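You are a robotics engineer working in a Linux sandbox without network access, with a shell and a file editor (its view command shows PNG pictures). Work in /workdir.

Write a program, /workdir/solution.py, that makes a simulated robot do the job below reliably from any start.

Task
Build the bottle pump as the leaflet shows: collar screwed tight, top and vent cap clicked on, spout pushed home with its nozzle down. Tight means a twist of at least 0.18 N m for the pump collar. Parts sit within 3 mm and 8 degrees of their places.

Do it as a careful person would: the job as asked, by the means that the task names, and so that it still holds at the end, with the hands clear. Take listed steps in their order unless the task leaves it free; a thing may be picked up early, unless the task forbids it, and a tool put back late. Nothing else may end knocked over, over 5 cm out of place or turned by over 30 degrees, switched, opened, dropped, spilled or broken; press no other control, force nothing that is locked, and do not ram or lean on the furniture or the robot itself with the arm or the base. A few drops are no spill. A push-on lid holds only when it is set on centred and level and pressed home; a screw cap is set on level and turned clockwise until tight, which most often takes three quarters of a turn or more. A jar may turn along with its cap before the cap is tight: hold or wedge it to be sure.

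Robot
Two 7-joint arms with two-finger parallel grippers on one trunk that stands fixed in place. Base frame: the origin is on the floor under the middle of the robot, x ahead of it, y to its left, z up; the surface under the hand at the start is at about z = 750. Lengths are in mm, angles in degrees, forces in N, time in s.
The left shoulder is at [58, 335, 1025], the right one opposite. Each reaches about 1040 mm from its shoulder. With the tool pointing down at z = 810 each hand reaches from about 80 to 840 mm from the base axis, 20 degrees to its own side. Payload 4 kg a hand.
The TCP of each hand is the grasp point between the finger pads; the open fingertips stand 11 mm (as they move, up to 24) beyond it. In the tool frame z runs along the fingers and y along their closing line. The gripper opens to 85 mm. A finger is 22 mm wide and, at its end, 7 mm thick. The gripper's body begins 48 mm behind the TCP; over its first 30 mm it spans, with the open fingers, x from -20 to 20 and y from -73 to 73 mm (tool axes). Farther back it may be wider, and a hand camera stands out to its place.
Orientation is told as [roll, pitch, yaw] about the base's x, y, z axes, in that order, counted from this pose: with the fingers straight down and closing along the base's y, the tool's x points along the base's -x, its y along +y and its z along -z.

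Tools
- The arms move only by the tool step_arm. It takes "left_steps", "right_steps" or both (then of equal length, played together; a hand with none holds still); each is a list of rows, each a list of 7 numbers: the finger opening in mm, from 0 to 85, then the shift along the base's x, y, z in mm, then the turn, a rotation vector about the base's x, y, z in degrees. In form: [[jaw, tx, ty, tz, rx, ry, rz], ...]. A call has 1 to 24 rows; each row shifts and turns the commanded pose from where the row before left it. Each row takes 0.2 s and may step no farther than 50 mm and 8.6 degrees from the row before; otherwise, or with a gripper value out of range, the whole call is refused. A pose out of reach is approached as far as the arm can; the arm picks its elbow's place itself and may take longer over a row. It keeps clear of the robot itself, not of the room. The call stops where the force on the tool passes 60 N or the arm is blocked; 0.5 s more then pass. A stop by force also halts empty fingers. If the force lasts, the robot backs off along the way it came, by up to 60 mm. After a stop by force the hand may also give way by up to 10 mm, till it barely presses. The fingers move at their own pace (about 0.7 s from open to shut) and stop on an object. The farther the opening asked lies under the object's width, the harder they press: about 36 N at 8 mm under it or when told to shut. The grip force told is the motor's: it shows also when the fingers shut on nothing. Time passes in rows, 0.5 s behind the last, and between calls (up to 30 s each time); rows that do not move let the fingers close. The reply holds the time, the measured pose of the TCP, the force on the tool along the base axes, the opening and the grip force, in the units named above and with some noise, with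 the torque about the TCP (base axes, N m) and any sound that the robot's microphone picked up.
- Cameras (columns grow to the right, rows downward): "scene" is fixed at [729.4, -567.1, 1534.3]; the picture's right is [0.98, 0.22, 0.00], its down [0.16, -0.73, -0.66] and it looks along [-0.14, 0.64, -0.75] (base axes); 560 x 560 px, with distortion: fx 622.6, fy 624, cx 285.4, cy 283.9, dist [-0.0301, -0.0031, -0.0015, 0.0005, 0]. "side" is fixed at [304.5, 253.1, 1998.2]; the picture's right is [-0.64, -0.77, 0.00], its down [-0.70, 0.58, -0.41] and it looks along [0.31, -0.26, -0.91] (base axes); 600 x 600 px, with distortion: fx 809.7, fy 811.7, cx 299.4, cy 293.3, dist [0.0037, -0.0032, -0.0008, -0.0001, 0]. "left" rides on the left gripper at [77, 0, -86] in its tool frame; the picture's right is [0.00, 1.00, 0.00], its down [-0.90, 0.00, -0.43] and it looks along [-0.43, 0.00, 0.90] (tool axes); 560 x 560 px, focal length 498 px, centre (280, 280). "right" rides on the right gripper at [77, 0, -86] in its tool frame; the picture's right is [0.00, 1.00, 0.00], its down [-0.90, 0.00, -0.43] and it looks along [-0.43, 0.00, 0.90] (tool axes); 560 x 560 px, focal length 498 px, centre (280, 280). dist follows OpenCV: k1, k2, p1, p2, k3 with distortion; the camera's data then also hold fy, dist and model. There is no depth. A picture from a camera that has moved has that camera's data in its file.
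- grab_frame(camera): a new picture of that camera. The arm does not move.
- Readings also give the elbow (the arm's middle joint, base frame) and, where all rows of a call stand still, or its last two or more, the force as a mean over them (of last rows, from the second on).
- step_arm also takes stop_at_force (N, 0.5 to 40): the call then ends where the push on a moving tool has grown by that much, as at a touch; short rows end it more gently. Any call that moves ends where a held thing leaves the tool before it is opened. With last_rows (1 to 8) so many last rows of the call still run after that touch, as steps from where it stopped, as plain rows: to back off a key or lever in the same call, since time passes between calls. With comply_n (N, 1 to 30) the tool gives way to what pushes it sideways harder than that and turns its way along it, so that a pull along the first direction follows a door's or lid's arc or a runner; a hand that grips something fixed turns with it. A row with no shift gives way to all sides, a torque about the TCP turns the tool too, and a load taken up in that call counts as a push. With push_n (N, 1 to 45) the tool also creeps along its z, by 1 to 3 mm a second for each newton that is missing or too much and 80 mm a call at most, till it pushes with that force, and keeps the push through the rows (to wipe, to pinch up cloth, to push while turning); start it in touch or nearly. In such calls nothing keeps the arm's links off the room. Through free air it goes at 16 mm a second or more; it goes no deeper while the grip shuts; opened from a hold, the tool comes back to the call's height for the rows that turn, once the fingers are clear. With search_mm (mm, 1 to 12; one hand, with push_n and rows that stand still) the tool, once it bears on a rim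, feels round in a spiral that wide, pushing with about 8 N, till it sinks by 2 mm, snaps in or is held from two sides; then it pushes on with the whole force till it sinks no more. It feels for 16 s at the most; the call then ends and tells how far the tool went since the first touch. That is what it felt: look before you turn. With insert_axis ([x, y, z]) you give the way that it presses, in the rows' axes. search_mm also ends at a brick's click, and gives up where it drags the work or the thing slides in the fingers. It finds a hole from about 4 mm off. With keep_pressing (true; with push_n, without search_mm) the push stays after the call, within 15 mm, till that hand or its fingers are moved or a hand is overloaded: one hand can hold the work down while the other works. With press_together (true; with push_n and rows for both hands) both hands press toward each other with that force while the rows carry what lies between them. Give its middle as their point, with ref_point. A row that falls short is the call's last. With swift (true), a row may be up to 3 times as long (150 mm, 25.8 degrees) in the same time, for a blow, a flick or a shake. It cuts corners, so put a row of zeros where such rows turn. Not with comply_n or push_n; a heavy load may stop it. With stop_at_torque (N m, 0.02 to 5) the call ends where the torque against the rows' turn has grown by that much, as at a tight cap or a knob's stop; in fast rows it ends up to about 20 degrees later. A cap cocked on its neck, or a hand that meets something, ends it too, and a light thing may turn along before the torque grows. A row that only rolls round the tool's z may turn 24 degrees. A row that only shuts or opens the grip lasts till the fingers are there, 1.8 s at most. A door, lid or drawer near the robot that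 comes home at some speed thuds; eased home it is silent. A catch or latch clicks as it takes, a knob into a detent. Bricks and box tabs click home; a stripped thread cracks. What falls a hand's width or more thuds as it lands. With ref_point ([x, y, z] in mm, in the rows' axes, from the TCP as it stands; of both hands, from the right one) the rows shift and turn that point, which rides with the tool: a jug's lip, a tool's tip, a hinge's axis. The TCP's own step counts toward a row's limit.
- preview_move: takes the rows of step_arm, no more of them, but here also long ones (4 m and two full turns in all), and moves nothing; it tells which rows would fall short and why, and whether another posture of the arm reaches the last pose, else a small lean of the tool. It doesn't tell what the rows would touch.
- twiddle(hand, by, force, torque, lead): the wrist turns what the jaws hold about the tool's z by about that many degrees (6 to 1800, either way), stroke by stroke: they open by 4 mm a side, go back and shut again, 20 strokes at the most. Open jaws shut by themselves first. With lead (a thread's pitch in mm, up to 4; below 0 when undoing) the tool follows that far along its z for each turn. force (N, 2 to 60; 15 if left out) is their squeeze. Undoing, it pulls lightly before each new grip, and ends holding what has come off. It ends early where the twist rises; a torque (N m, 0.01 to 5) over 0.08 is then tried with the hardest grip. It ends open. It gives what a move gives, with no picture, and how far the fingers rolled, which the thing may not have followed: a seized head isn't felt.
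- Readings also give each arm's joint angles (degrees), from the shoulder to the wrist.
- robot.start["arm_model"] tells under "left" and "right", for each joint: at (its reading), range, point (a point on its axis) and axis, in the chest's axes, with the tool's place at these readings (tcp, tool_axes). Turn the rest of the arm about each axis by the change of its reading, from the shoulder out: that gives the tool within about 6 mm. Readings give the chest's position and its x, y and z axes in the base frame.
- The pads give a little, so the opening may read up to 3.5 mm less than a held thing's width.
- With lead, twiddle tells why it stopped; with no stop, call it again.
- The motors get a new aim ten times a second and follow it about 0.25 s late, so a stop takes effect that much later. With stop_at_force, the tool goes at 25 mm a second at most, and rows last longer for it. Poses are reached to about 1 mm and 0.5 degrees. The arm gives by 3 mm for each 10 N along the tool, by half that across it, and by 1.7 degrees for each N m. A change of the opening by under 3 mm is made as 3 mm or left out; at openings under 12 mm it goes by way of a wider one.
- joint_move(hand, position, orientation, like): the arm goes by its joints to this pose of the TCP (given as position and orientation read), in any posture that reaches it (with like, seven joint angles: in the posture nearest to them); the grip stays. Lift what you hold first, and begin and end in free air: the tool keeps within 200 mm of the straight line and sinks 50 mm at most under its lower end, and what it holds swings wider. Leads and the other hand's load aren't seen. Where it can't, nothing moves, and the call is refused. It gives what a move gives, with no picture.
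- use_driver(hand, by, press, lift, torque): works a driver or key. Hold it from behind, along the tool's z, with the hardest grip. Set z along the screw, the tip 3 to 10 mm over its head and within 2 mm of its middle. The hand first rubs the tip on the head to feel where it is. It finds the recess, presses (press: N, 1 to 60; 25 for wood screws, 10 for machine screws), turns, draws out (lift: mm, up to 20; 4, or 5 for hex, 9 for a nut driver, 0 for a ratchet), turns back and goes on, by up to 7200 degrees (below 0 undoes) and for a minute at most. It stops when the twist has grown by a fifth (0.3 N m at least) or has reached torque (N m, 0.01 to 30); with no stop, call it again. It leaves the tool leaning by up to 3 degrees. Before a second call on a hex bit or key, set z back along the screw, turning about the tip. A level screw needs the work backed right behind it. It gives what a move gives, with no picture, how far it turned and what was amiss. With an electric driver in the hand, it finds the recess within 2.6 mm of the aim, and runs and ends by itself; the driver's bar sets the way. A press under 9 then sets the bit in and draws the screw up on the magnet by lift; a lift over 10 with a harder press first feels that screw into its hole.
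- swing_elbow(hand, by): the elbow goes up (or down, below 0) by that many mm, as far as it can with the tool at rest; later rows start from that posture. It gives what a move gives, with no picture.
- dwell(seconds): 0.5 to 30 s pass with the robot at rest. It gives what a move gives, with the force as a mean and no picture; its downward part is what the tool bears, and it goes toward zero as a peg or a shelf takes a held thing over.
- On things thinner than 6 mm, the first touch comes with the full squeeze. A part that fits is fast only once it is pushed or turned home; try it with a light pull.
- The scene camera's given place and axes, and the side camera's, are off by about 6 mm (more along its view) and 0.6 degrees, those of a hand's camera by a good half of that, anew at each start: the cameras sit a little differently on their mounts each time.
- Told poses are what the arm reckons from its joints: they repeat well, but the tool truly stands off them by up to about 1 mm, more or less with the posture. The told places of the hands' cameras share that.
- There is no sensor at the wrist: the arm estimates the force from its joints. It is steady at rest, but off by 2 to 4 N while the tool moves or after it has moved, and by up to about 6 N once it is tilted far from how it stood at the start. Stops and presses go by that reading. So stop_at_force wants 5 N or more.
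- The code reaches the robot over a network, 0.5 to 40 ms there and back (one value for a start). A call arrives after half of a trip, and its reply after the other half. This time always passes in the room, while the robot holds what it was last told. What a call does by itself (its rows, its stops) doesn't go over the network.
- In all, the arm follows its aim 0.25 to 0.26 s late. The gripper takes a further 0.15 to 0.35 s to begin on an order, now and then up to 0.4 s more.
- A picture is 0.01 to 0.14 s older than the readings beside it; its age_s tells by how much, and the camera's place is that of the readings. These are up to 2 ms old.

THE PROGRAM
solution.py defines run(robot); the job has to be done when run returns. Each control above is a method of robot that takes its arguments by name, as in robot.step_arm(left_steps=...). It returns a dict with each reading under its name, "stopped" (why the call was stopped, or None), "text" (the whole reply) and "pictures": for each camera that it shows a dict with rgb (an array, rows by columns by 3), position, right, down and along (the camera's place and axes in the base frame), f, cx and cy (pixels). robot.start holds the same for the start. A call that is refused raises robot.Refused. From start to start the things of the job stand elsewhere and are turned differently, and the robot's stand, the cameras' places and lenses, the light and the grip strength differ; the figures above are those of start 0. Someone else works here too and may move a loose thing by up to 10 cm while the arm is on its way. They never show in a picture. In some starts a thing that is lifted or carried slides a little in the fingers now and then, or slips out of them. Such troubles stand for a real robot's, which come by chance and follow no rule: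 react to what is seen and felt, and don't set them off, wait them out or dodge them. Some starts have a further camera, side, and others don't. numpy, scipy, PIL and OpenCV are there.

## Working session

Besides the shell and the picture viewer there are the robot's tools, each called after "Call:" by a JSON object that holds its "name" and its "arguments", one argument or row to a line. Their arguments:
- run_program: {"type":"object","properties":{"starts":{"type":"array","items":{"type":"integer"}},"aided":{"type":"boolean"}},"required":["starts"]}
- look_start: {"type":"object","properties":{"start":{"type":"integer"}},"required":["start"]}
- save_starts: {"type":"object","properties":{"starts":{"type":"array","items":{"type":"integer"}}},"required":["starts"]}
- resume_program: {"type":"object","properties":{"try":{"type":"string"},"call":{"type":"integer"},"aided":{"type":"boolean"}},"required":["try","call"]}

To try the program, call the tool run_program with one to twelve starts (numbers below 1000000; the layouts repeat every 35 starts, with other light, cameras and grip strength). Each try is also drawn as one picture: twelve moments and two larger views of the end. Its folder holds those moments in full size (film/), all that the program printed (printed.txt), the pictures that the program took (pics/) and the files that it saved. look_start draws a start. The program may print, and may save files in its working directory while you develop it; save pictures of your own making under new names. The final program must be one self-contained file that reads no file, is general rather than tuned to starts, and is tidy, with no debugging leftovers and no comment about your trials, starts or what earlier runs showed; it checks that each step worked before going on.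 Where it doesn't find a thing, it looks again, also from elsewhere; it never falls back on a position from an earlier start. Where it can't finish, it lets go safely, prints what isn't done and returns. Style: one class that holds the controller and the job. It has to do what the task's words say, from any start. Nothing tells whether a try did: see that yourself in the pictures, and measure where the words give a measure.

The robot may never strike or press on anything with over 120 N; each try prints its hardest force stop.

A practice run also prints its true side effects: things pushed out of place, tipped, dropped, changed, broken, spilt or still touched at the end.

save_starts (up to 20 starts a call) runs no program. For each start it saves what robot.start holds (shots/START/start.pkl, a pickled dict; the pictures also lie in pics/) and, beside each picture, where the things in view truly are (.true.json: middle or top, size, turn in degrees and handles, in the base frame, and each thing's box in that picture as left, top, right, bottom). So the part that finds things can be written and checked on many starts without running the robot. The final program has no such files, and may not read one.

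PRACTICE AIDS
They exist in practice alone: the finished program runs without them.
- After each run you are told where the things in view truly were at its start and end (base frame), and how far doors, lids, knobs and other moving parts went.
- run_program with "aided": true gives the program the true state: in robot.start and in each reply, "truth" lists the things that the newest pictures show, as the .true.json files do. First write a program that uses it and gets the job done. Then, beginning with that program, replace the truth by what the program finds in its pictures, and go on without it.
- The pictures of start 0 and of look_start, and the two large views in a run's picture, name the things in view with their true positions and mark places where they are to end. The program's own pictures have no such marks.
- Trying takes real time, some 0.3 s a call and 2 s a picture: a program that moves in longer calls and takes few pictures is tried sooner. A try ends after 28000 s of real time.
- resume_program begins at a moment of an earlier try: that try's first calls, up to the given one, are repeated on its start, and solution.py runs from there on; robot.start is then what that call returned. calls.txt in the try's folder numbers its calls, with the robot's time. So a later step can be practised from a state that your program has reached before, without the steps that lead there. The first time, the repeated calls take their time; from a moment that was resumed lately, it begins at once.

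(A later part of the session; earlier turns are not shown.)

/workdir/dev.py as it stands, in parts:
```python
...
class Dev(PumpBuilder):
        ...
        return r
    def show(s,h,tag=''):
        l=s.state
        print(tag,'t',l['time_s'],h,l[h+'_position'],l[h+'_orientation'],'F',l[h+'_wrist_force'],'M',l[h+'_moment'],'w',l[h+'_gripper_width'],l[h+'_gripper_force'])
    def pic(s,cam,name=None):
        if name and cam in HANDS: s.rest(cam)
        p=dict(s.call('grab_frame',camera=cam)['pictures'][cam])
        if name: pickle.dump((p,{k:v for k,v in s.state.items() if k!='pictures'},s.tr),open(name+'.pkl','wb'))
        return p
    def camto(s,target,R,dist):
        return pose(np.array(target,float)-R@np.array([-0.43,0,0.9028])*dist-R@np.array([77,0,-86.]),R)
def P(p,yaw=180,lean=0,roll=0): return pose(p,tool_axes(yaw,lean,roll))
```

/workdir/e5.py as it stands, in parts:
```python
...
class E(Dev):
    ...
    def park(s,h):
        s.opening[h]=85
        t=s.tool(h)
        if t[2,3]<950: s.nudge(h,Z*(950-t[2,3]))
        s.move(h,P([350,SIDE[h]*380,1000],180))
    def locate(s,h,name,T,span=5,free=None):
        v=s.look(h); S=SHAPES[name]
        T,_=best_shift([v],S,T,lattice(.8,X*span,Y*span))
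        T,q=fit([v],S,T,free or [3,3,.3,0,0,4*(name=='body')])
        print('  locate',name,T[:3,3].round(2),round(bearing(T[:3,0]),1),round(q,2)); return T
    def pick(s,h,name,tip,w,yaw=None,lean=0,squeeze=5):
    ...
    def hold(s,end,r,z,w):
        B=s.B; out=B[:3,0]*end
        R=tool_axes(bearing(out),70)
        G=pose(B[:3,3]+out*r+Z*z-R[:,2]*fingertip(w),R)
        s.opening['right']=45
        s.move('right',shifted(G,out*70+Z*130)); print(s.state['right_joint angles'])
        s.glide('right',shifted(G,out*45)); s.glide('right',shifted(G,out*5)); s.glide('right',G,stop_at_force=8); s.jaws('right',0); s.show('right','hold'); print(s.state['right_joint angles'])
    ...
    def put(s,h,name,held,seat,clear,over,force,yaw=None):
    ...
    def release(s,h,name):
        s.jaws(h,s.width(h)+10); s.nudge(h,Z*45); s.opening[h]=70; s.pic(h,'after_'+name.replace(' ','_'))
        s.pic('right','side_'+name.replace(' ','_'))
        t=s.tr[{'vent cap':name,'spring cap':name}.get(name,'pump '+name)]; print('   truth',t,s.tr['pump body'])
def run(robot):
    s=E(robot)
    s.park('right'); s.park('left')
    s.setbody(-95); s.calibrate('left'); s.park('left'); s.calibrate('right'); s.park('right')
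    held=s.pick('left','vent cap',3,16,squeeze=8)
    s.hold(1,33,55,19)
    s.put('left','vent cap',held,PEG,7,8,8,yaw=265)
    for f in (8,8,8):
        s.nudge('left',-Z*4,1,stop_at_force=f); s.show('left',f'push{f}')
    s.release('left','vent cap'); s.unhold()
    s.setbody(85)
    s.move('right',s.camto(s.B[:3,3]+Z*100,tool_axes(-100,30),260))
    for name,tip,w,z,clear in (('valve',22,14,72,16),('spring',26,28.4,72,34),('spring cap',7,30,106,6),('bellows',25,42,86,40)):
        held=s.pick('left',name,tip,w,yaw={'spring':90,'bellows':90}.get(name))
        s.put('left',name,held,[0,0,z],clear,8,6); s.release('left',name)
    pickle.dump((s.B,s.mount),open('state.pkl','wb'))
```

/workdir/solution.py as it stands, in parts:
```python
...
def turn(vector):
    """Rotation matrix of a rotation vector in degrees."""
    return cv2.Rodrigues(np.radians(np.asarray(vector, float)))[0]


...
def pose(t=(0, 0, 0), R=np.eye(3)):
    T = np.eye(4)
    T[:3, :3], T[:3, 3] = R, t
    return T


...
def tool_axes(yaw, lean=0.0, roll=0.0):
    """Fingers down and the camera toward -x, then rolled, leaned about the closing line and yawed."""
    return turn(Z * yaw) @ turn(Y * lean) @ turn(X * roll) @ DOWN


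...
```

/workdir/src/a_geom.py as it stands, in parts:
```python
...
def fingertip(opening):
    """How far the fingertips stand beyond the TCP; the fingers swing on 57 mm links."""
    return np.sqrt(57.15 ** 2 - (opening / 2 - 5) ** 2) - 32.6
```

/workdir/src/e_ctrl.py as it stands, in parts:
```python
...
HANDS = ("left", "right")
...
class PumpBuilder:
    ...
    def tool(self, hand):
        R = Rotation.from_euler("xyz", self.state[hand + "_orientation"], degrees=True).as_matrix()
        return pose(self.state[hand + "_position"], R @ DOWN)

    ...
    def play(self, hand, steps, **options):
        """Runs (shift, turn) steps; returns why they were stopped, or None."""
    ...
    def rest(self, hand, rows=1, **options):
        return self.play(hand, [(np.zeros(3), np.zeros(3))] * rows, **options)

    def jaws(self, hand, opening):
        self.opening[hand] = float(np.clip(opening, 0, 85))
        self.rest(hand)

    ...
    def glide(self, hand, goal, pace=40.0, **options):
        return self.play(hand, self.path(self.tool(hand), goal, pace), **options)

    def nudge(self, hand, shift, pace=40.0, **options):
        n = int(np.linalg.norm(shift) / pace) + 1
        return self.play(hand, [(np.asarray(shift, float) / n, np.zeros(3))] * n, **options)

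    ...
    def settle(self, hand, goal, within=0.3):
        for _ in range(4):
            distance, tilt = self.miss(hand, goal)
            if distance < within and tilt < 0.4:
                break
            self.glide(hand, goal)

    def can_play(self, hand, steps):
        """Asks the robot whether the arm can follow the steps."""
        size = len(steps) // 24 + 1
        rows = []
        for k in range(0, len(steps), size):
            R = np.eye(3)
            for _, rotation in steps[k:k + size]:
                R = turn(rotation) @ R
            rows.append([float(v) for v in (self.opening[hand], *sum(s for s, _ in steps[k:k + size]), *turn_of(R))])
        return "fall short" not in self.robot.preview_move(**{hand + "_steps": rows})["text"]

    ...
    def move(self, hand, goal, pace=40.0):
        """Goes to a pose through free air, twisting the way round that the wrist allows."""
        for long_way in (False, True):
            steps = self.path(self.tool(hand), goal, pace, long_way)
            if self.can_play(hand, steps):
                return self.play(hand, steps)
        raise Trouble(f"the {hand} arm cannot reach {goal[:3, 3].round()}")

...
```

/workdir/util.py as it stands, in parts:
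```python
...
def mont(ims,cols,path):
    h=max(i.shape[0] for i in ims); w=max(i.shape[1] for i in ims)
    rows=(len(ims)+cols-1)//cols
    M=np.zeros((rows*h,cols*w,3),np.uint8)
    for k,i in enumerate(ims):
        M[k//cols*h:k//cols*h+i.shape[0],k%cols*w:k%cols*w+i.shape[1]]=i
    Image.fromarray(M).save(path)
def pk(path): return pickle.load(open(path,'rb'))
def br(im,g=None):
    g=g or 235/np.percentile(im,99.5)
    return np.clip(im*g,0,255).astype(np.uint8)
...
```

```bash
cd /workdir; cut -c1-220 runs/010_start1/printed.txt | head -12; tail -5 runs/010_start1/calls.txt | cut -c1-200
python3 - <<'E'
from vv import *
ims=[]
for n,h in (('hover_vent_cap','left'),('after_vent_cap','left'),('side_vent_cap','right')):
    ims.append(br(pk(f'runs/010_start1/{n}.pkl')[0]['rgb']))
mont(ims,3,'v/a.png')
E
```

```text
  locate body [508.45 102.11 753.94] 173.0 0.63
body t 19.3 left [508.2, 102.4, 849.3] [0.3, 0.4, 173.1] F [0.2, -2.2, 0.4] M [0.53, -0.04, -0.09] w 50.0 20.5
   STOP stopped in row 6 (left hand): the force on the tool changed by as much as was asked; the c
mount left [-1.25 -1.16 -3.21] [ 0.21  0.18 -0.1 ] [400.5    1.77 749.66] 0.6289639778964763
mount right [-0.5  -0.03  1.95] [-0.47  0.72  0.13] [400.87   1.94 750.79] 0.4972192917094461
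moved
moved
  locate vent cap [533.93 242.64 755.28] -147.0 0.86
vent cap t 86.2 left [534.7, 245.0, 786.4] [-0.8, -0.1, 175.8] F [-1.6, 2.9, 7.3] M [0.52, 0.01, 0.04] w 16.0 31.4
[-14.8, 37.5, 0.9, 131.1, -75.6, 73.1, 168.2]
hold t 97.0 right [396.0, -52.8, 814.1] [0.9, 70.0, -94.4] F [-1.5, 2.3, -1.4] M [0.22, -0.17, -0.26] w 19.6 43.1
[-47.0, 93.4, -65.2, 128.4, -67.5, -3.0, 176.4]
136 147.9 s step_arm
137 149.4 s step_arm
138 150.5 s step_arm
139 150.5 s preview_move
140 150.5 s preview_move
```

View /workdir/v/a.png

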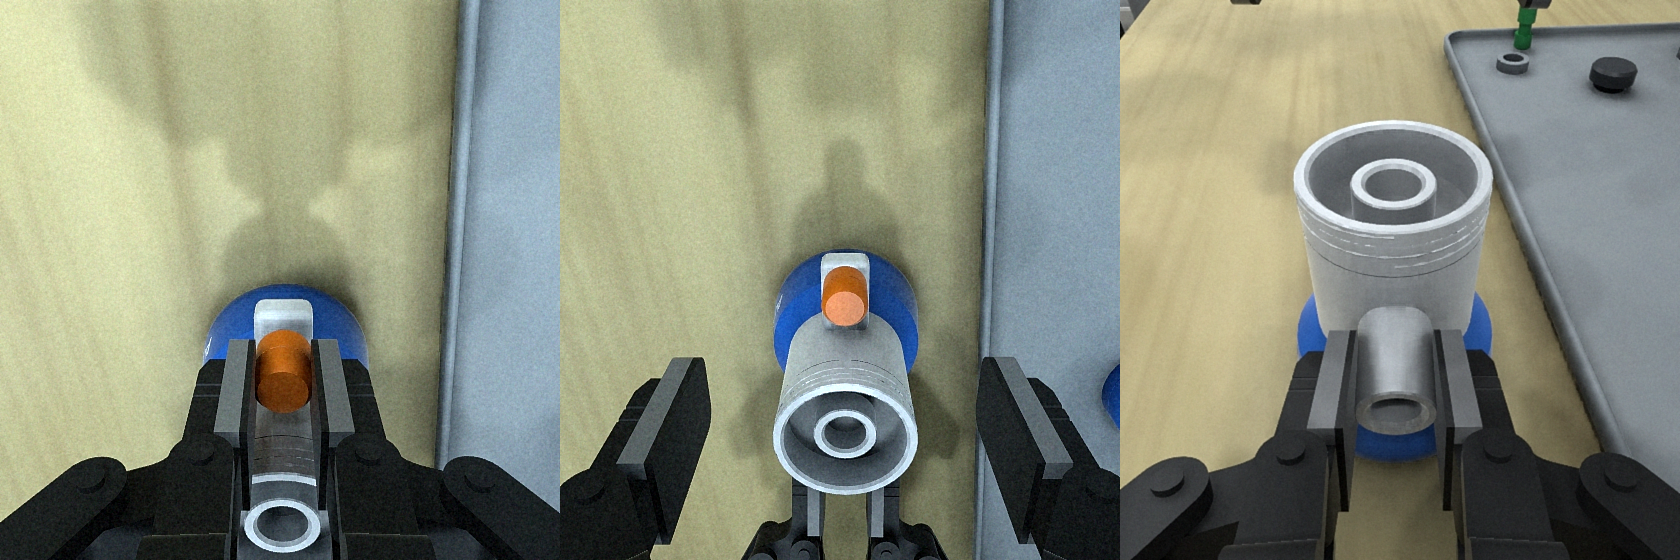

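```bash
cd /workdir; python3 - <<'E'
s=open('e5.py').read()
base=s[:s.index('def run(robot):')]
open('ex.py','w').write(base+'''
def begin(robot):
    import types
    if 'arm_model' not in robot.start: print('no arm model', list(robot.start))
    s=E(robot)
    for h in HANDS: s.opening[h]=min(85,robot.start[h+'_gripper_width'])
    s.mount['left']=pose([-1.25,-1.16,-3.21],turn([.21,.18,-.1])); s.mount['right']=pose([-.5,-.03,1.95],turn([-.47,.72,.13]))
    s.B=pose([400,-1,750.2],turn(Z*85))
    return s
''')
open('e6.py','w').write('''
def run(robot):
    s=begin(robot)
    s.park('left')
    s.move('right',s.camto(s.B[:3,3]+Z*100,tool_axes(-100,30),260))
    s.B=s.locate('right','body',s.B,5)
    s.move('right',s.camto(s.B[:3,3]+Z*100,tool_axes(-100,40),330))
    for name,tip,w,z,clear in (('valve',22,14,72,16),('spring',26,28.4,72,34),('spring cap',7,30,106,6),('bellows',25,42,86,40)):
        held=s.pick('left',name,tip,w,yaw={'spring':90,'bellows':90}.get(name))
        s.put('left',name,held,[0,0,z],clear,8,6); s.release('left',name)
    print(s.B)
''')
d=open('dev.py').read()
d=d.replace("    def show(","""    def can_play(s,h,steps):
        keep=s.robot.preview_move
        ok=super().can_play(h,steps)
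        if not ok: print('   PREVIEW',s.last_preview[:300])
        return ok
    def show(""",1)
open('dev.py','w').write(d)
c=open('src/e_ctrl.py').read()
c=c.replace('''        return "fall short" not in self.robot.preview_move(**{hand + "_steps": rows})["text"]''','''        self.last_preview = self.robot.preview_move(**{hand + "_steps": rows})["text"]
        return "fall short" not in self.last_preview''')
open('src/e_ctrl.py','w').write(c)
E
cat > b.sh <<'E'
#!/bin/bash
cd /workdir; cat src/[a-y]_*.py dev.py "$@" > solution.py; python3 -m py_compile solution.py
E
./b.sh ex.py e6.py
```

```text
(no output)
```

Call:
{"name": "resume_program", "arguments": {
  "try": "runs/010_start1",
  "call": 138,
  "aided": true
}}

```text
start 1: the program ran to its end; ended at 261 s after 136 calls; force stops 0; side effects: none; picture: runs/011_start1/film.png
truly, at the start (base frame, mm): pump body middle [512.0, 103.0, 801.0], turned 173.0 degrees; pump valve middle [531.0, 298.0, 771.0], turned 5.0 degrees; pump spring middle [675.0, 125.0, 775.0], turned 82.0 degrees; spring cap middle [573.0, 222.0, 763.0], turned -107.0 degrees; pump bellows middle [680.0, 61.0, 784.0], turned -152.0 degrees; pump spout middle [658.0, 220.0, 781.0], turned -90.0 degrees; vent cap middle [584.0, 293.0, 764.0], turned -133.0 degrees; pump collar middle [636.0, -99.0, 764.0], turned 97.0 degrees; pump top middle [560.0, -53.0, 767.0], turned 99.0 degrees; pump kit tray middle [588.0, 60.0, 773.0], turned -90.0 degrees; pump leaflet middle [830.0, 182.0, 883.0], turned -90.0 degrees
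truly, at the end (base frame, mm): pump body middle [400.0, -1.0, 796.0], turned 85.0 degrees; pump valve middle [401.0, 0.0, 844.0], turned -35.0 degrees; pump spring middle [400.0, 0.0, 848.0], turned 126.0 degrees; spring cap middle [400.0, 1.0, 870.0], turned -140.0 degrees; pump bellows middle [401.0, 0.0, 863.0], turned -108.0 degrees; pump spout middle [658.0, 220.0, 781.0], turned -90.0 degrees; vent cap middle [396.0, -43.0, 817.0], turned 122.0 degrees; pump collar middle [636.0, -99.0, 764.0], turned 97.0 degrees; pump top middle [560.0, -53.0, 767.0], turned 99.0 degrees; pump kit tray middle [588.0, 60.0, 773.0], turned -90.0 degrees
: [401.0, 0.0, 848.0], 'size': [29.0, 29.0, 40.0], 'yaw': 126.0, 'tilt': 0, 'foot_top_z': [828.0, 868.0]} {'name': 'pump body', 'centre': [400.0, -1.0, 796.0], 'size': [103.0, 72.0, 92.0], 'yaw': 85.0, 'tilt': 0, 'foot_top_z': [750.0, 842.0]}
  locate spring cap [573.2  221.51 755.29] -107.0 0.85
spring cap t 219.7 left [573.3, 221.1, 785.8] [-0.5, 0.2, 167.6] F [-0.2, -2.2, -0.4] M [0.46, -0.09, 0.02] w 30.4 21.1
  inhand spring cap [-0.29 -0.11 30.51] [-0.24 -0.25 30.57] [-0.003 -0.019 -1.   ] 0.86
  locate body [4.0055e+02 7.3000e-01 7.4998e+02] 85.5 0.72
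hover t 229.1 left [399.9, 0.2, 894.5] [-1.1, -0.2, 135.3] F [0.0, -1.5, -0.7] M [0.11, -0.01, 0.02] w 30.4 20.6
   err [-0.3   0.3  -0.04]
   STOP stopped in row 4 (left hand): the force on the tool changed by as much as was asked; the c
down t 231.2 left [400.9, -0.2, 892.5] [-1.1, -0.2, 135.3] F [-0.1, -2.1, 0.5] M [0.33, -0.05, -0.06] w 30.4 21.0
   part at [-4.0000e-02 -7.0000e-01  1.1196e+02]
   truth {'name': 'spring cap', 'centre': [400.0, 1.0, 870.0], 'size': [30.0, 30.0, 16.0], 'yaw': -139.0, 'tilt': 0, 'foot_top_z': [862.0, 878.0]} {'name': 'pump body', 'centre': [400.0, -1.0, 796.0], 'size': [103.0, 72.0, 92.0], 'yaw': 85.0, 'tilt': 0, 'foot_top_z': [750.0, 842.0]}
  locate bellows [680.34  61.28 755.32] -152.0 0.68
bellows t 242.3 left [680.7, 61.7, 803.0] [-0.1, -0.3, 90.3] F [-0.3, -1.8, 0.0] M [0.33, -0.07, -0.08] w 42.0 20.8
  inhand bellows [ 0.66  0.44 47.68] [ 0.51 -0.6  48.34] [ 0.003 -0.002 -1.   ] 0.54
  locate body [400.34   0.75 749.99] 85.6 0.64
hover t 251.5 left [399.4, 0.9, 926.0] [0.2, 0.3, 135.3] F [-0.8, -2.2, 0.5] M [0.21, 0.07, -0.17] w 42.0 21.4
   err [ 0.01  0.17 -0.33]
   STOP stopped in row 23 (left hand): the force on the tool changed by as much as was asked; the 
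down t 257.3 left [399.7, 0.9, 889.2] [0.1, 0.2, 135.3] F [-1.2, -0.4, 0.4] M [0.18, -0.12, -0.07] w 42.0 20.4
   part at [ 5.000e-02 -2.000e-01  9.087e+01]
   truth {'name': 'pump bellows', 'centre': [401.0, 0.0, 863.0], 'size': [49.0, 49.0, 58.0], 'yaw': -108.0, 'tilt': 0, 'foot_top_z': [834.0, 892.0]} {'name': 'pump body', 'centre': [400.0, -1.0, 796.0], 'size': [103.0, 72.0, 92.0], 'yaw': 85.0, 'tilt': 0, 'foot_top_z': [750.0, 842.0]}
[[ 7.69977808e-02 -9.97031264e-01 -3.97159335e-14  4.00339938e+02]
 [ 9.97031264e-01  7.69977808e-02  5.71171438e-13  7.47419770e-01]
 [-5.66417742e-13 -8.35769605e-14  1.00000000e+00  7.49991313e+02]
 [ 0.00000000e+00  0.00000000e+00  0.00000000e+00  1.00000000e+00]]
```

```bash
cd /workdir; cut -c1-200 runs/011_start1/printed.txt | head -22
sed -i '1a import numpy as np; np.set_printoptions(suppress=True,linewidth=200)' dev.py
python3 - <<'E'
from vv import *
ims=[]
for n in ('valve','spring','spring_cap','bellows'):
    ims.append(br(pk(f'runs/011_start1/after_{n}.pkl')[0]['rgb'])[160:560,80:480])
for n in ('valve','spring','spring_cap','bellows'):
    ims.append(cv2.resize(br(pk(f'runs/011_start1/side_{n}.pkl')[0]['rgb'])[170:410,160:400],(400,400),interpolation=cv2.INTER_CUBIC))
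mont(ims,4,'v/a.png')
E
tail -2 runs/011_start1/calls.txt
```

```text
  locate body [4.0081e+02 5.9000e-01 7.5029e+02] 85.0 0.64
  locate valve [531.65 297.56 755.28] 5.0 0.73
valve t 167.8 left [531.8, 297.3, 802.0] [0.1, 0.1, 175.5] F [-0.2, -1.6, 0.3] M [0.37, 0.11, -0.02] w 13.6 19.0
  inhand valve [-0.25 -0.33 46.72] [-0.43 -0.62 46.99] [-0.006  0.014 -1.   ] 0.82
  locate body [400.32   0.76 750.11] 85.7 0.74
hover t 178.3 left [401.3, 0.2, 886.7] [0.6, -0.5, 135.6] F [0.5, -1.4, -0.1] M [0.21, 0.16, 0.02] w 13.6 18.5
   err [ 0.45 -0.06 -0.39]
   STOP stopped in row 9 (left hand): the force on the tool changed by as much as was asked; the c
down t 181.4 left [401.6, 0.1, 875.1] [0.6, -0.6, 135.6] F [0.2, 0.0, -0.2] M [0.05, -0.01, -0.08] w 13.6 18.5
   part at [ 0.13 -0.7  78.01]
   truth {'name': 'pump valve', 'centre': [400.0, 0.0, 844.0], 'size': [14.0, 14.0, 32.0], 'yaw': -35.0, 'tilt': 0, 'foot_top_z': [828.0, 860.0]} {'name': 'pump body', 'centre': [400.0, -1.0, 796.0], 
spring t 192.6 left [675.5, 124.8, 805.7] [-0.2, -0.1, 90.1] F [0.3, -1.9, 2.5] M [0.46, 0.12, -0.01] w 28.4 21.1
  locate body [400.44   0.77 750.09] 85.6 0.74
hover t 202.8 left [399.9, 0.3, 908.8] [-0.2, 0.0, 135.2] F [1.2, -0.4, -0.3] M [0.27, 0.18, 0.05] w 28.4 20.7
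   err [-0.56 -0.21  0.31]
   STOP stopped in row 20 (left hand): the force on the tool changed by as much as was asked; the 
down t 207.9 left [401.0, -0.1, 878.5] [-0.2, 0.0, 135.2] F [-0.8, -1.4, 0.3] M [0.41, -0.08, -0.04] w 28.4 20.7
   part at [-0.62 -0.66 78.01]
   truth {'name': 'pump spring', 'centre': [401.0, 0.0, 848.0], 'size': [29.0, 29.0, 40.0], 'yaw': 126.0, 'tilt': 0, 'foot_top_z': [828.0, 868.0]} {'name': 'pump body', 'centre': [400.0, -1.0, 796.0],
  locate spring cap [573.2  221.51 755.29] -107.0 0.85
spring cap t 219.7 left [573.3, 221.1, 785.8] [-0.5, 0.2, 167.6] F [-0.2, -2.2, -0.4] M [0.46, -0.09, 0.02] w 30.4 21.1
  inhand spring cap [-0.29 -0.11 30.51] [-0.24 -0.25 30.57] [-0.003 -0.019 -1.   ] 0.86
273 261.2 s step_arm
274 261.2 s grab_frame
```

View /workdir/v/a.png

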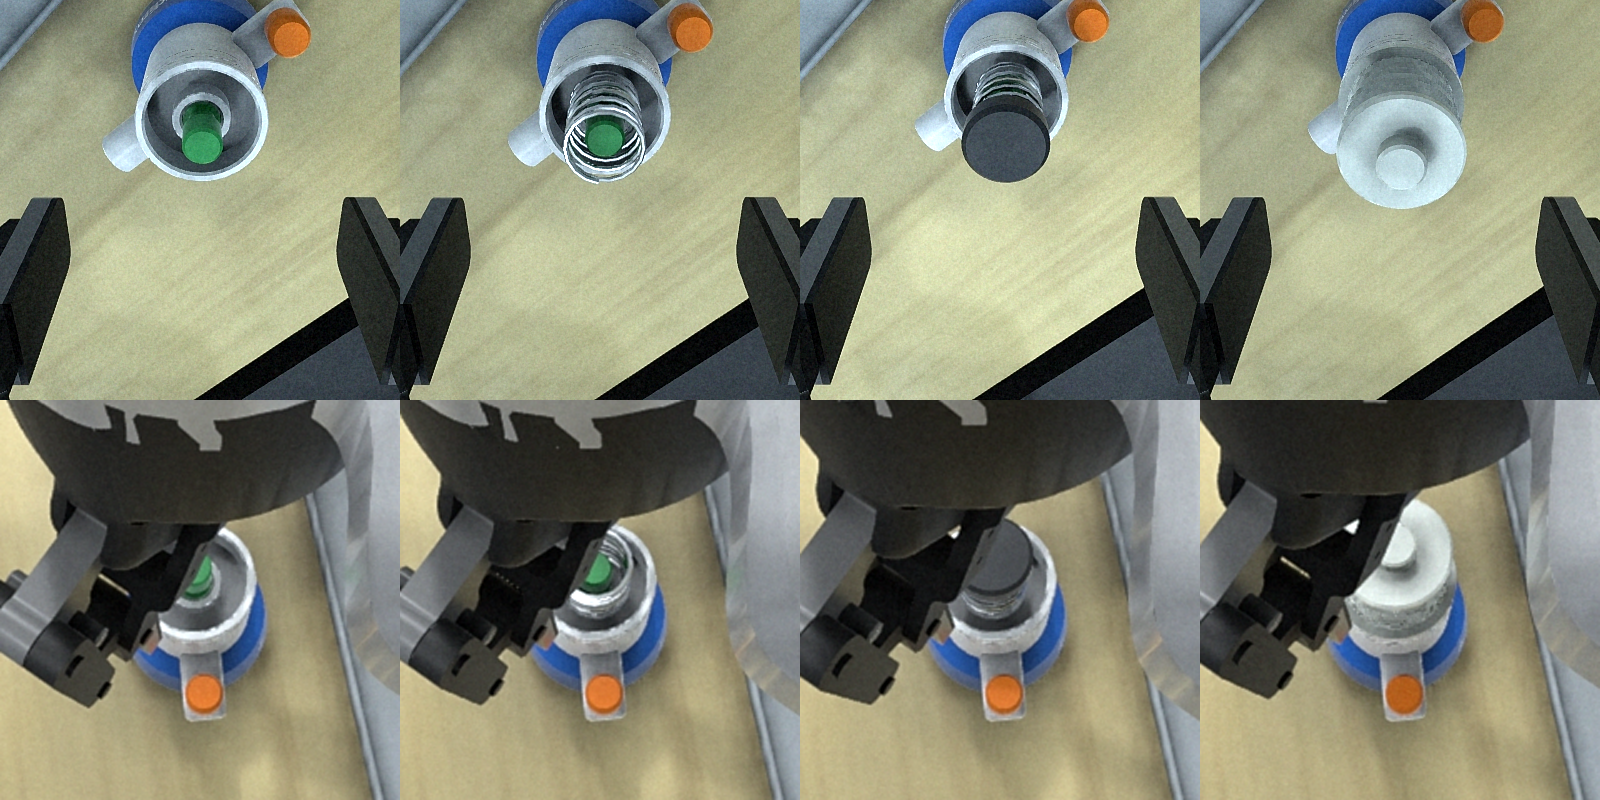

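```bash
cd /workdir; cat > e7.py <<'E'
def run(robot):
    s=begin(robot); s.B=pose([400.4,.7,750.1],turn(Z*85.5))
    s.park('left')
    held=s.pick('right','collar',5,58)
    s.put('right','collar',held,[0,0,84],60,10,6)
    s.jaws('right',72); s.nudge('right',Z*90); s.pic('right','after_collar'); print(s.tr['pump collar'])
    s.park('right')
    s.hold(-1,33,50,18); s.pic('right','hold_shelf'); print(s.tr['pump collar'],s.tr['pump body'])
    s.opening['left']=75
    s.move('left',P(s.B[:3,3]+Z*200,310)); s.B=s.locate('left','body',s.B,3); print(s.state['left_joint angles'])
E
./b.sh ex.py e7.py
```

```text
(no output)
```

Call:
{"name": "resume_program", "arguments": {
  "try": "runs/011_start1",
  "call": 274,
  "aided": true
}}

```text
start 1: the program ran to its end; ended at 310 s after 46 calls; force stops 0; side effects: pump body is still touched; picture: runs/012_start1/film.png
truly, at the start (base frame, mm): pump body middle [512.0, 103.0, 801.0], turned 173.0 degrees; pump valve middle [531.0, 298.0, 771.0], turned 5.0 degrees; pump spring middle [675.0, 125.0, 775.0], turned 82.0 degrees; spring cap middle [573.0, 222.0, 763.0], turned -107.0 degrees; pump bellows middle [680.0, 61.0, 784.0], turned -152.0 degrees; pump spout middle [658.0, 220.0, 781.0], turned -90.0 degrees; vent cap middle [584.0, 293.0, 764.0], turned -133.0 degrees; pump collar middle [636.0, -99.0, 764.0], turned 97.0 degrees; pump top middle [560.0, -53.0, 767.0], turned 99.0 degrees; pump kit tray middle [588.0, 60.0, 773.0], turned -90.0 degrees; pump leaflet middle [830.0, 182.0, 883.0], turned -90.0 degrees
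truly, at the end (base frame, mm): pump body middle [401.0, -1.0, 796.0], turned 85.0 degrees; pump valve middle [402.0, 0.0, 844.0], turned -36.0 degrees; pump spring middle [402.0, 0.0, 848.0], turned 125.0 degrees; spring cap middle [403.0, 0.0, 870.0], turned -142.0 degrees; pump bellows middle [401.0, 1.0, 863.0], turned -109.0 degrees; pump spout middle [658.0, 220.0, 781.0], turned -90.0 degrees; vent cap middle [397.0, -44.0, 817.0], turned 121.0 degrees; pump collar middle [401.0, 0.0, 849.0], turned 120.0 degrees; pump top middle [560.0, -53.0, 767.0], turned 99.0 degrees; pump kit tray middle [588.0, 60.0, 773.0], turned -90.0 degrees
  locate collar [636.71 -98.45 755.6 ] 97.0 0.54
collar t 273.4 right [637.2, -98.5, 779.9] [0.0, -0.1, -157.8] F [-1.1, 0.8, 2.3] M [-0.16, -0.23, 0.05] w 57.6 17.9
  inhand collar [-0.39 -0.23 24.3 ] [-0.63 -0.51 23.7 ] [ 0.002  0.004 -1.   ] 0.53
  locate body [401.12   1.45 750.18] 84.7 0.32
hover t 281.5 right [401.8, 1.6, 919.7] [0.0, 0.3, -135.0] F [-1.4, 1.6, 0.6] M [-0.24, -0.28, 0.17] w 57.6 17.4
   err [-0.03  0.03 -0.18]
   STOP stopped in row 8 (right hand): the force on the tool changed by as much as was asked; the 
down t 289.8 right [402.4, 1.6, 864.5] [0.3, 0.0, -135.0] F [-1.3, 2.1, 0.2] M [-0.29, -0.26, 0.06] w 57.6 17.6
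   part at [ 0.03 -0.56 90.62]
{'name': 'pump collar', 'centre': [401.0, 0.0, 849.0], 'size': [58.0, 58.0, 18.0], 'yaw': 120.0, 'tilt': 0, 'foot_top_z': [840.0, 858.0]}
[-27.8, 39.9, -16.7, 131.3, -74.0, 61.8, 166.5]
hold t 304.9 right [395.9, -54.2, 808.8] [0.0, 69.6, -95.7] F [-1.2, 1.3, -0.8] M [0.08, -0.12, -0.17] w 18.0 42.6
[-47.5, 94.8, -65.7, 128.5, -66.4, -4.8, 175.7]
{'name': 'pump collar', 'centre': [401.0, 0.0, 849.0], 'size': [58.0, 58.0, 18.0], 'yaw': 120.0, 'tilt': 0, 'foot_top_z': [840.0, 858.0]} {'name': 'pump body', 'centre': [401.0, -1.0, 796.0], 'size': [103.0, 72.0, 92.0], 'yaw': 85.0, 'tilt': 0, 'foot_top_z': [750.0, 842.0]}
  locate body [402.34   0.12 750.19] 85.3 0.42
[70.8, 31.0, 42.1, 90.4, -21.8, 67.2, -154.1]
```

```bash
cd /workdir; tail -1 runs/012_start1/calls.txt; cat > e8.py <<'E'
def run(robot):
    s=begin(robot); s.opening['right']=0; s.B=pose([401.8,.5,750.1],turn(Z*85.3))
    B=s.B[:3,3]
    s.move('left',P(B+Z*(96+fingertip(58)+60),150)); print(s.state['left_joint angles'])
    G=P(B+Z*(96+fingertip(58)),150)
    s.glide('left',G,stop_at_force=8); s.settle('left',G)
    for stroke in range(5):
        s.jaws('left',50); s.rest('left',3); s.show('left','grip')
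        for k in range(6):
            st=s.play('left',[(np.zeros(3),-Z*5)]*4,push_n=5,stop_at_torque=.4)
            l=s.state; print(stroke,k,l['left_position'],l['left_orientation'],l['left_wrist_force'],l['left_moment'],l['right_moment'],l['right_orientation'])
            if st: break
        s.pic('right','screw%d'%stroke); print(s.tr['pump collar'],s.tr['pump body']['yaw'],s.state['left_joint angles'])
        if st: break
        s.jaws('left',68); t=s.tool('left'); s.glide('left',P(t[:3,3],150))
    s.rest('left',3); s.show('left','end');s.show('right','end')
E
./b.sh ex.py e8.py; python3 - <<'E'
from vv import *
ims=[br(pk(f'runs/012_start1/{n}.pkl')[0]['rgb']) for n in ('hover_collar','after_collar','hold_shelf')]
mont(ims,3,'v/a.png')
E
```

```text
320 310.4 s grab_frame
```

View /workdir/v/a.png

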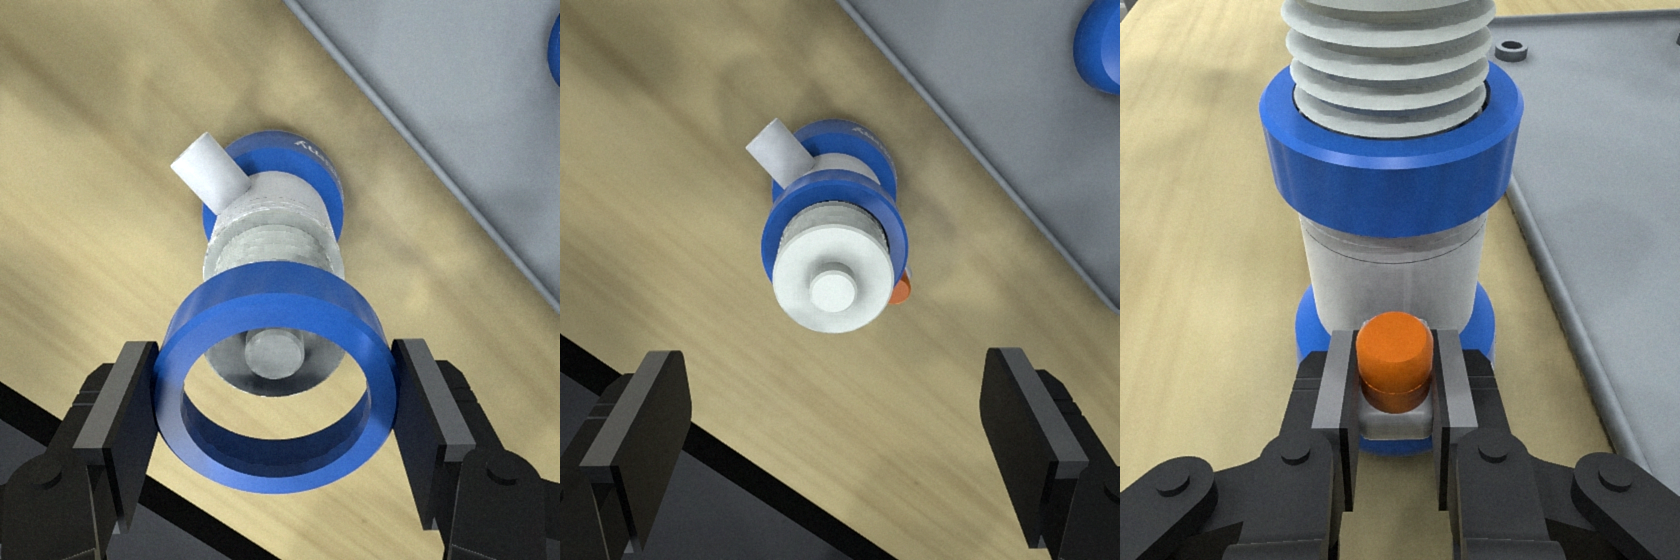

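```bash
cd /workdir; sed -i 's/,150)/,290)/g' e8.py; ./b.sh ex.py e8.py
```

```text
(no output)
```

Call:
{"name": "resume_program", "arguments": {
  "try": "runs/012_start1",
  "call": 320,
  "aided": true
}}

```text
start 1: the program ran to its end; ended at 402 s after 68 calls; force stops 0; side effects: pump body is still touched; picture: runs/013_start1/film.png
truly, at the start (base frame, mm): pump body middle [512.0, 103.0, 801.0], turned 173.0 degrees; pump valve middle [531.0, 298.0, 771.0], turned 5.0 degrees; pump spring middle [675.0, 125.0, 775.0], turned 82.0 degrees; spring cap middle [573.0, 222.0, 763.0], turned -107.0 degrees; pump bellows middle [680.0, 61.0, 784.0], turned -152.0 degrees; pump spout middle [658.0, 220.0, 781.0], turned -90.0 degrees; vent cap middle [584.0, 293.0, 764.0], turned -133.0 degrees; pump collar middle [636.0, -99.0, 764.0], turned 97.0 degrees; pump top middle [560.0, -53.0, 767.0], turned 99.0 degrees; pump kit tray middle [588.0, 60.0, 773.0], turned -90.0 degrees; pump leaflet middle [830.0, 182.0, 883.0], turned -90.0 degrees
truly, at the end (base frame, mm): pump body middle [401.0, -1.0, 796.0], turned 84.0 degrees; pump bellows middle [401.0, 1.0, 863.0], turned -109.0 degrees; pump spout middle [658.0, 220.0, 781.0], turned -90.0 degrees; vent cap middle [397.0, -43.0, 817.0], turned 121.0 degrees; pump collar middle [401.0, 0.0, 844.0], turned -119.0 degrees; pump top middle [560.0, -53.0, 767.0], turned 99.0 degrees; pump kit tray middle [588.0, 60.0, 773.0], turned -90.0 degrees
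[0.34, 0.06, -0.36] [-0.3, 69.7, -95.9]
{'name': 'pump collar', 'centre': [402.0, 0.0, 846.0], 'size': [58.0, 58.0, 18.0], 'yaw': 120.0, 'tilt': 0, 'foot_top_z': [837.0, 855.0]} 84.0 [43.4, 34.4, -0.6, 96.6, 0.5, 49.0, -34.5]
grip t 370.3 left [401.6, 0.4, 854.5] [0.0, -0.2, -70.1] F [-0.8, -4.7, 0.1] M [0.5, 0.1, 0.14] w 56.8 25.0
3 0 [401.5, 0.3, 854.3] [0.0, -0.2, -90.0] [-2.0, -3.1, 6.8] [0.25, 0.09, -0.09] [0.37, -0.2, -0.47] [-0.3, 69.7, -95.8]
3 1 [401.5, 0.3, 854.1] [0.0, -0.2, -110.4] [-3.8, -1.8, 6.0] [0.2, -0.04, -0.05] [0.23, -0.19, -0.45] [-0.5, 69.7, -96.0]
3 2 [401.4, 0.3, 853.7] [0.0, -0.2, -130.4] [-2.3, -2.4, 3.2] [0.36, 0.11, 0.14] [0.24, -0.24, -0.46] [-0.4, 69.7, -95.9]
3 3 [401.4, 0.4, 853.6] [0.1, -0.2, -150.0] [-3.8, -3.7, 3.1] [0.46, 0.0, -0.07] [0.33, -0.12, -0.36] [-0.3, 69.7, -95.9]
3 4 [401.5, 0.3, 853.4] [0.0, -0.2, -169.9] [-2.0, -1.2, 2.9] [0.34, 0.24, -0.07] [0.35, -0.18, -0.38] [-0.4, 69.8, -95.9]
3 5 [401.5, 0.4, 853.2] [0.0, -0.2, 169.9] [-4.0, -1.5, 3.9] [0.32, -0.01, -0.07] [0.29, -0.23, -0.39] [-0.4, 69.8, -96.0]
{'name': 'pump collar', 'centre': [402.0, 0.0, 845.0], 'size': [58.0, 58.0, 18.0], 'yaw': 1.0, 'tilt': 0, 'foot_top_z': [836.0, 854.0]} 84.0 [42.9, 34.8, -1.2, 96.5, 0.7, 48.9, -34.3]
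grip t 386.5 left [401.8, 0.1, 852.3] [0.0, 0.1, -70.2] F [-2.3, -1.4, 2.3] M [0.27, 0.05, -0.17] w 57.6 33.5
4 0 [401.7, 0.1, 852.2] [0.1, 0.1, -90.1] [-1.2, -1.1, 4.3] [0.31, 0.12, -0.02] [0.23, -0.21, -0.46] [-0.4, 69.8, -95.9]
4 1 [401.7, 0.1, 852.0] [0.1, 0.1, -109.8] [-1.6, -1.4, 3.4] [0.37, 0.04, 0.14] [0.16, -0.08, -0.32] [-0.3, 69.7, -95.8]
4 2 [401.7, 0.1, 851.8] [0.1, 0.1, -130.1] [-1.4, -0.9, 5.9] [0.34, 0.22, 0.14] [0.13, -0.18, -0.28] [-0.3, 69.7, -95.9]
4 3 [401.8, 0.0, 851.6] [0.0, 0.0, -149.8] [-3.7, 1.2, 6.2] [0.16, -0.16, -0.03] [0.08, -0.12, -0.48] [-0.4, 69.8, -95.9]
4 4 [401.8, 0.0, 851.5] [0.1, 0.1, -170.1] [0.1, -0.4, 4.1] [0.21, 0.14, 0.04] [0.15, -0.02, -0.42] [-0.3, 69.7, -95.9]
4 5 [401.8, 0.1, 851.3] [0.1, 0.1, 169.9] [-3.1, -3.8, 5.4] [0.46, -0.08, 0.03] [0.12, -0.1, -0.35] [-0.3, 69.7, -95.9]
{'name': 'pump collar', 'centre': [402.0, 0.0, 844.0], 'size': [58.0, 58.0, 18.0], 'yaw': -119.0, 'tilt': 0, 'foot_top_z': [835.0, 853.0]} 84.0 [42.8, 34.8, -1.5, 97.0, 1.1, 48.0, -34.6]
end t 401.5 left [402.2, 0.6, 848.6] [0.1, -0.2, -70.0] F [-0.5, -2.5, -0.5] M [0.45, -0.01, -0.04] w 68.8 0.1
end t 401.5 right [395.9, -54.2, 809.0] [-0.3, 69.7, -95.6] F [-1.6, 3.5, -1.9] M [0.23, -0.04, -0.24] w 18.0 42.8
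```

```bash
cd /workdir; tail -1 runs/013_start1/calls.txt; head -12 runs/013_start1/printed.txt | cut -c1-200; cat > e8.py <<'E'
def run(robot):
    s=begin(robot); s.opening['right']=0; s.B=pose([401.8,.5,750.1],turn(Z*85.3))
    B=s.B[:3,3]; z=90
    for stroke in range(8):
        G=P(B+Z*(z+fingertip(58)),290)
        s.glide('left',G); s.settle('left',G)
        s.jaws('left',50); s.rest('left',3); s.show('left','grip')
        for k in range(2):
            st=s.play('left',[(-Z*3/72,-Z*5)]*12,stop_at_torque=.3)
            l=s.state; print(stroke,k,l['left_position'],l['left_orientation'],l['left_wrist_force'],l['left_moment'],l['right_moment'],l['right_orientation'])
            if st: break
        z-=1
        s.pic('right','screw%d'%stroke); print(s.tr['pump collar'],s.tr['pump body']['yaw'])
        if st: break
        s.jaws('left',68)
    s.rest('left',3); s.show('left','end');s.show('right','end')
    for k in range(8):
        s.play('left',[(Z*0,-Z*1)]+[(Z*0,Z*0)]*3); s.show('left','more');s.show('right','    ')
    s.pic('right','tight'); print(s.tr['pump collar'],s.tr['pump body']['yaw'])
E
./b.sh ex.py e8.py
```

```text
388 401.5 s step_arm
[66.7, 31.6, 35.8, 92.3, -20.5, 62.7, -135.4]
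grip t 320.5 left [401.6, 0.4, 865.1] [0.0, 0.2, -70.0] F [-0.4, -2.8, -0.3] M [0.33, -0.16, -0.16] w 57.2 25.1
0 0 [401.5, 0.4, 864.9] [0.0, 0.2, -90.0] [-1.5, -2.4, 3.4] [0.23, 0.13, -0.14] [0.06, -0.15, -0.15] [0.0, 69.6, -95.8]
0 1 [401.5, 0.4, 864.7] [0.0, 0.0, -109.9] [-2.0, -2.5, 5.5] [0.22, -0.04, 0.04] [0.09, -0.08, -0.11] [-0.1, 69.6, -95.8]
0 2 [401.4, 0.5, 864.6] [0.1, 0.1, -129.9] [-0.8, -2.4, 4.0] [0.18, 0.26, -0.16] [0.07, -0.02, -0.15] [0.1, 69.6, -95.7]
0 3 [401.8, -0.1, 864.1] [0.1, 0.1, -150.0] [-3.6, -2.4, 4.6] [0.51, 0.09, 0.0] [-0.03, -0.26, -0.32] [-0.1, 69.6, -95.6]
0 4 [401.8, -0.1, 864.0] [0.1, 0.1, -169.8] [-2.4, -2.0, 5.4] [0.36, 0.07, 0.13] [0.17, -0.2, -0.47] [-0.3, 69.8, -95.9]
0 5 [401.7, 0.0, 863.8] [0.1, 0.1, 170.2] [-1.2, -3.0, 5.2] [0.49, 0.29, -0.05] [0.23, -0.13, -0.37] [-0.3, 69.8, -95.9]
{'name': 'pump collar', 'centre': [402.0, 0.0, 848.0], 'size': [58.0, 58.0, 18.0], 'yaw': 0.0, 'tilt': 0, 'foot_top_z': [839.0, 857.0]} 84.0 [44.3, 33.6, 0.7, 96.3, -0.5, 49.9, -33.6]
grip t 336.5 left [401.8, 0.3, 861.2] [-0.2, 0.1, -70.3] F [-3.1, -3.2, 0.6] M [0.26, -0.12, -0.12] w 58.0 33.0
1 0 [401.6, 0.1, 861.0] [-0.1, 0.0, -90.2] [-0.9, -2.8, 2.7] [0.25, 0.21, -0.09] [0.24, -0.09, -0.29] [-0.2, 69.7, -95.8]
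1 1 [401.3, 0.2, 860.9] [0.0, 0.0, -110.2] [-1.6, -2.6, 4.0] [0.35, 0.16, 0.0] [0.28, -0.14, -0.3] [0.0, 69.7, -95.5]
```

Call:
{"name": "resume_program", "arguments": {
  "try": "runs/013_start1",
  "call": 388,
  "aided": true
}}

```text
start 1: the program ran to its end; ended at 422 s after 21 calls; force stops 0; side effects: pump body is still touched; pump collar is still touched; picture: runs/014_start1/film.png
truly, at the start (base frame, mm): pump body middle [512.0, 103.0, 801.0], turned 173.0 degrees; pump valve middle [531.0, 298.0, 771.0], turned 5.0 degrees; pump spring middle [675.0, 125.0, 775.0], turned 82.0 degrees; spring cap middle [573.0, 222.0, 763.0], turned -107.0 degrees; pump bellows middle [680.0, 61.0, 784.0], turned -152.0 degrees; pump spout middle [658.0, 220.0, 781.0], turned -90.0 degrees; vent cap middle [584.0, 293.0, 764.0], turned -133.0 degrees; pump collar middle [636.0, -99.0, 764.0], turned 97.0 degrees; pump top middle [560.0, -53.0, 767.0], turned 99.0 degrees; pump kit tray middle [588.0, 60.0, 773.0], turned -90.0 degrees; pump leaflet middle [830.0, 182.0, 883.0], turned -90.0 degrees
truly, at the end (base frame, mm): pump body middle [402.0, -1.0, 796.0], turned 84.0 degrees; pump bellows middle [402.0, 1.0, 863.0], turned -109.0 degrees; pump spout middle [658.0, 220.0, 781.0], turned -90.0 degrees; vent cap middle [397.0, -44.0, 817.0], turned 121.0 degrees; pump collar middle [402.0, 0.0, 844.0], turned -134.0 degrees; pump top middle [560.0, -53.0, 767.0], turned 99.0 degrees; pump kit tray middle [588.0, 60.0, 773.0], turned -90.0 degrees
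e amount asked; the commanded pose is n
0 0 [401.9, -0.2, 859.7] [0.0, -0.3, -77.4] [-0.5, -1.6, -0.8] [0.27, 0.07, -0.05] [0.18, -0.09, -0.25] [-0.4, 69.8, -95.9]
{'name': 'pump collar', 'centre': [402.0, 0.0, 844.0], 'size': [58.0, 58.0, 18.0], 'yaw': -127.0, 'tilt': 0, 'foot_top_z': [835.0, 853.0]} 84.0
end t 410.3 left [401.8, -0.3, 859.7] [0.0, -0.3, -77.3] F [0.3, -1.2, -1.0] M [0.29, 0.05, -0.03] w 57.6 33.5
end t 410.3 right [396.3, -54.4, 809.1] [-0.4, 69.8, -95.9] F [-1.6, 2.8, -1.6] M [0.19, -0.11, -0.22] w 18.0 42.5
more t 411.6 left [401.9, -0.3, 859.7] [0.0, -0.3, -78.3] F [0.3, -1.4, -0.8] M [0.24, 0.09, -0.02] w 57.6 33.3
     t 411.6 right [396.3, -54.4, 809.1] [-0.4, 69.8, -95.9] F [-1.8, 3.0, -1.5] M [0.17, -0.11, -0.23] w 18.0 43.0
more t 412.9 left [401.9, -0.3, 859.7] [0.0, -0.3, -79.3] F [0.0, -1.2, 0.0] M [0.16, 0.04, 0.01] w 57.6 33.6
     t 412.9 right [396.4, -54.4, 809.1] [-0.4, 69.7, -95.9] F [-1.7, 2.9, -1.4] M [0.17, -0.11, -0.22] w 18.0 43.0
more t 414.3 left [401.9, -0.3, 859.7] [0.0, -0.3, -80.2] F [0.0, -0.7, -0.4] M [0.14, -0.01, 0.07] w 57.6 33.7
     t 414.3 right [396.4, -54.5, 809.1] [-0.4, 69.7, -96.0] F [-1.7, 3.0, -1.4] M [0.16, -0.11, -0.22] w 18.0 43.1
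more t 415.6 left [401.9, -0.3, 859.7] [0.0, -0.3, -81.2] F [-0.2, -0.8, -0.4] M [0.22, 0.04, -0.01] w 57.6 33.1
     t 415.6 right [396.4, -54.5, 809.1] [-0.4, 69.7, -95.9] F [-1.6, 2.9, -1.5] M [0.16, -0.11, -0.22] w 18.0 43.2
more t 416.9 left [401.9, -0.3, 859.7] [0.0, -0.3, -82.0] F [-0.4, -1.1, -0.1] M [0.28, 0.08, -0.04] w 57.6 33.9
     t 416.9 right [396.4, -54.5, 809.1] [-0.4, 69.7, -95.9] F [-1.8, 3.0, -1.4] M [0.18, -0.09, -0.25] w 18.0 43.1
more t 418.2 left [401.9, -0.3, 859.7] [0.0, -0.3, -83.0] F [-0.6, -1.4, -0.6] M [0.4, 0.09, 0.04] w 57.6 33.8
     t 418.2 right [396.4, -54.5, 809.1] [-0.4, 69.7, -95.9] F [-1.6, 2.8, -1.5] M [0.18, -0.1, -0.22] w 18.0 42.4
more t 419.5 left [401.9, -0.3, 859.6] [0.0, -0.3, -83.9] F [-0.2, -1.7, -0.9] M [0.34, 0.15, 0.05] w 57.6 33.8
     t 419.5 right [396.4, -54.5, 809.1] [-0.4, 69.7, -95.9] F [-1.5, 2.6, -1.5] M [0.16, -0.12, -0.22] w 18.0 42.7
more t 420.9 left [401.9, -0.3, 859.6] [0.0, -0.3, -85.2] F [-0.4, -1.9, 0.1] M [0.38, 0.17, -0.04] w 57.6 33.5
     t 420.9 right [396.4, -54.5, 809.1] [-0.4, 69.7, -96.0] F [-1.7, 2.6, -1.3] M [0.16, -0.11, -0.22] w 18.0 43.1
{'name': 'pump collar', 'centre': [402.0, 0.0, 844.0], 'size': [58.0, 58.0, 18.0], 'yaw': -134.0, 'tilt': 0, 'foot_top_z': [835.0, 853.0]} 84.0
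```

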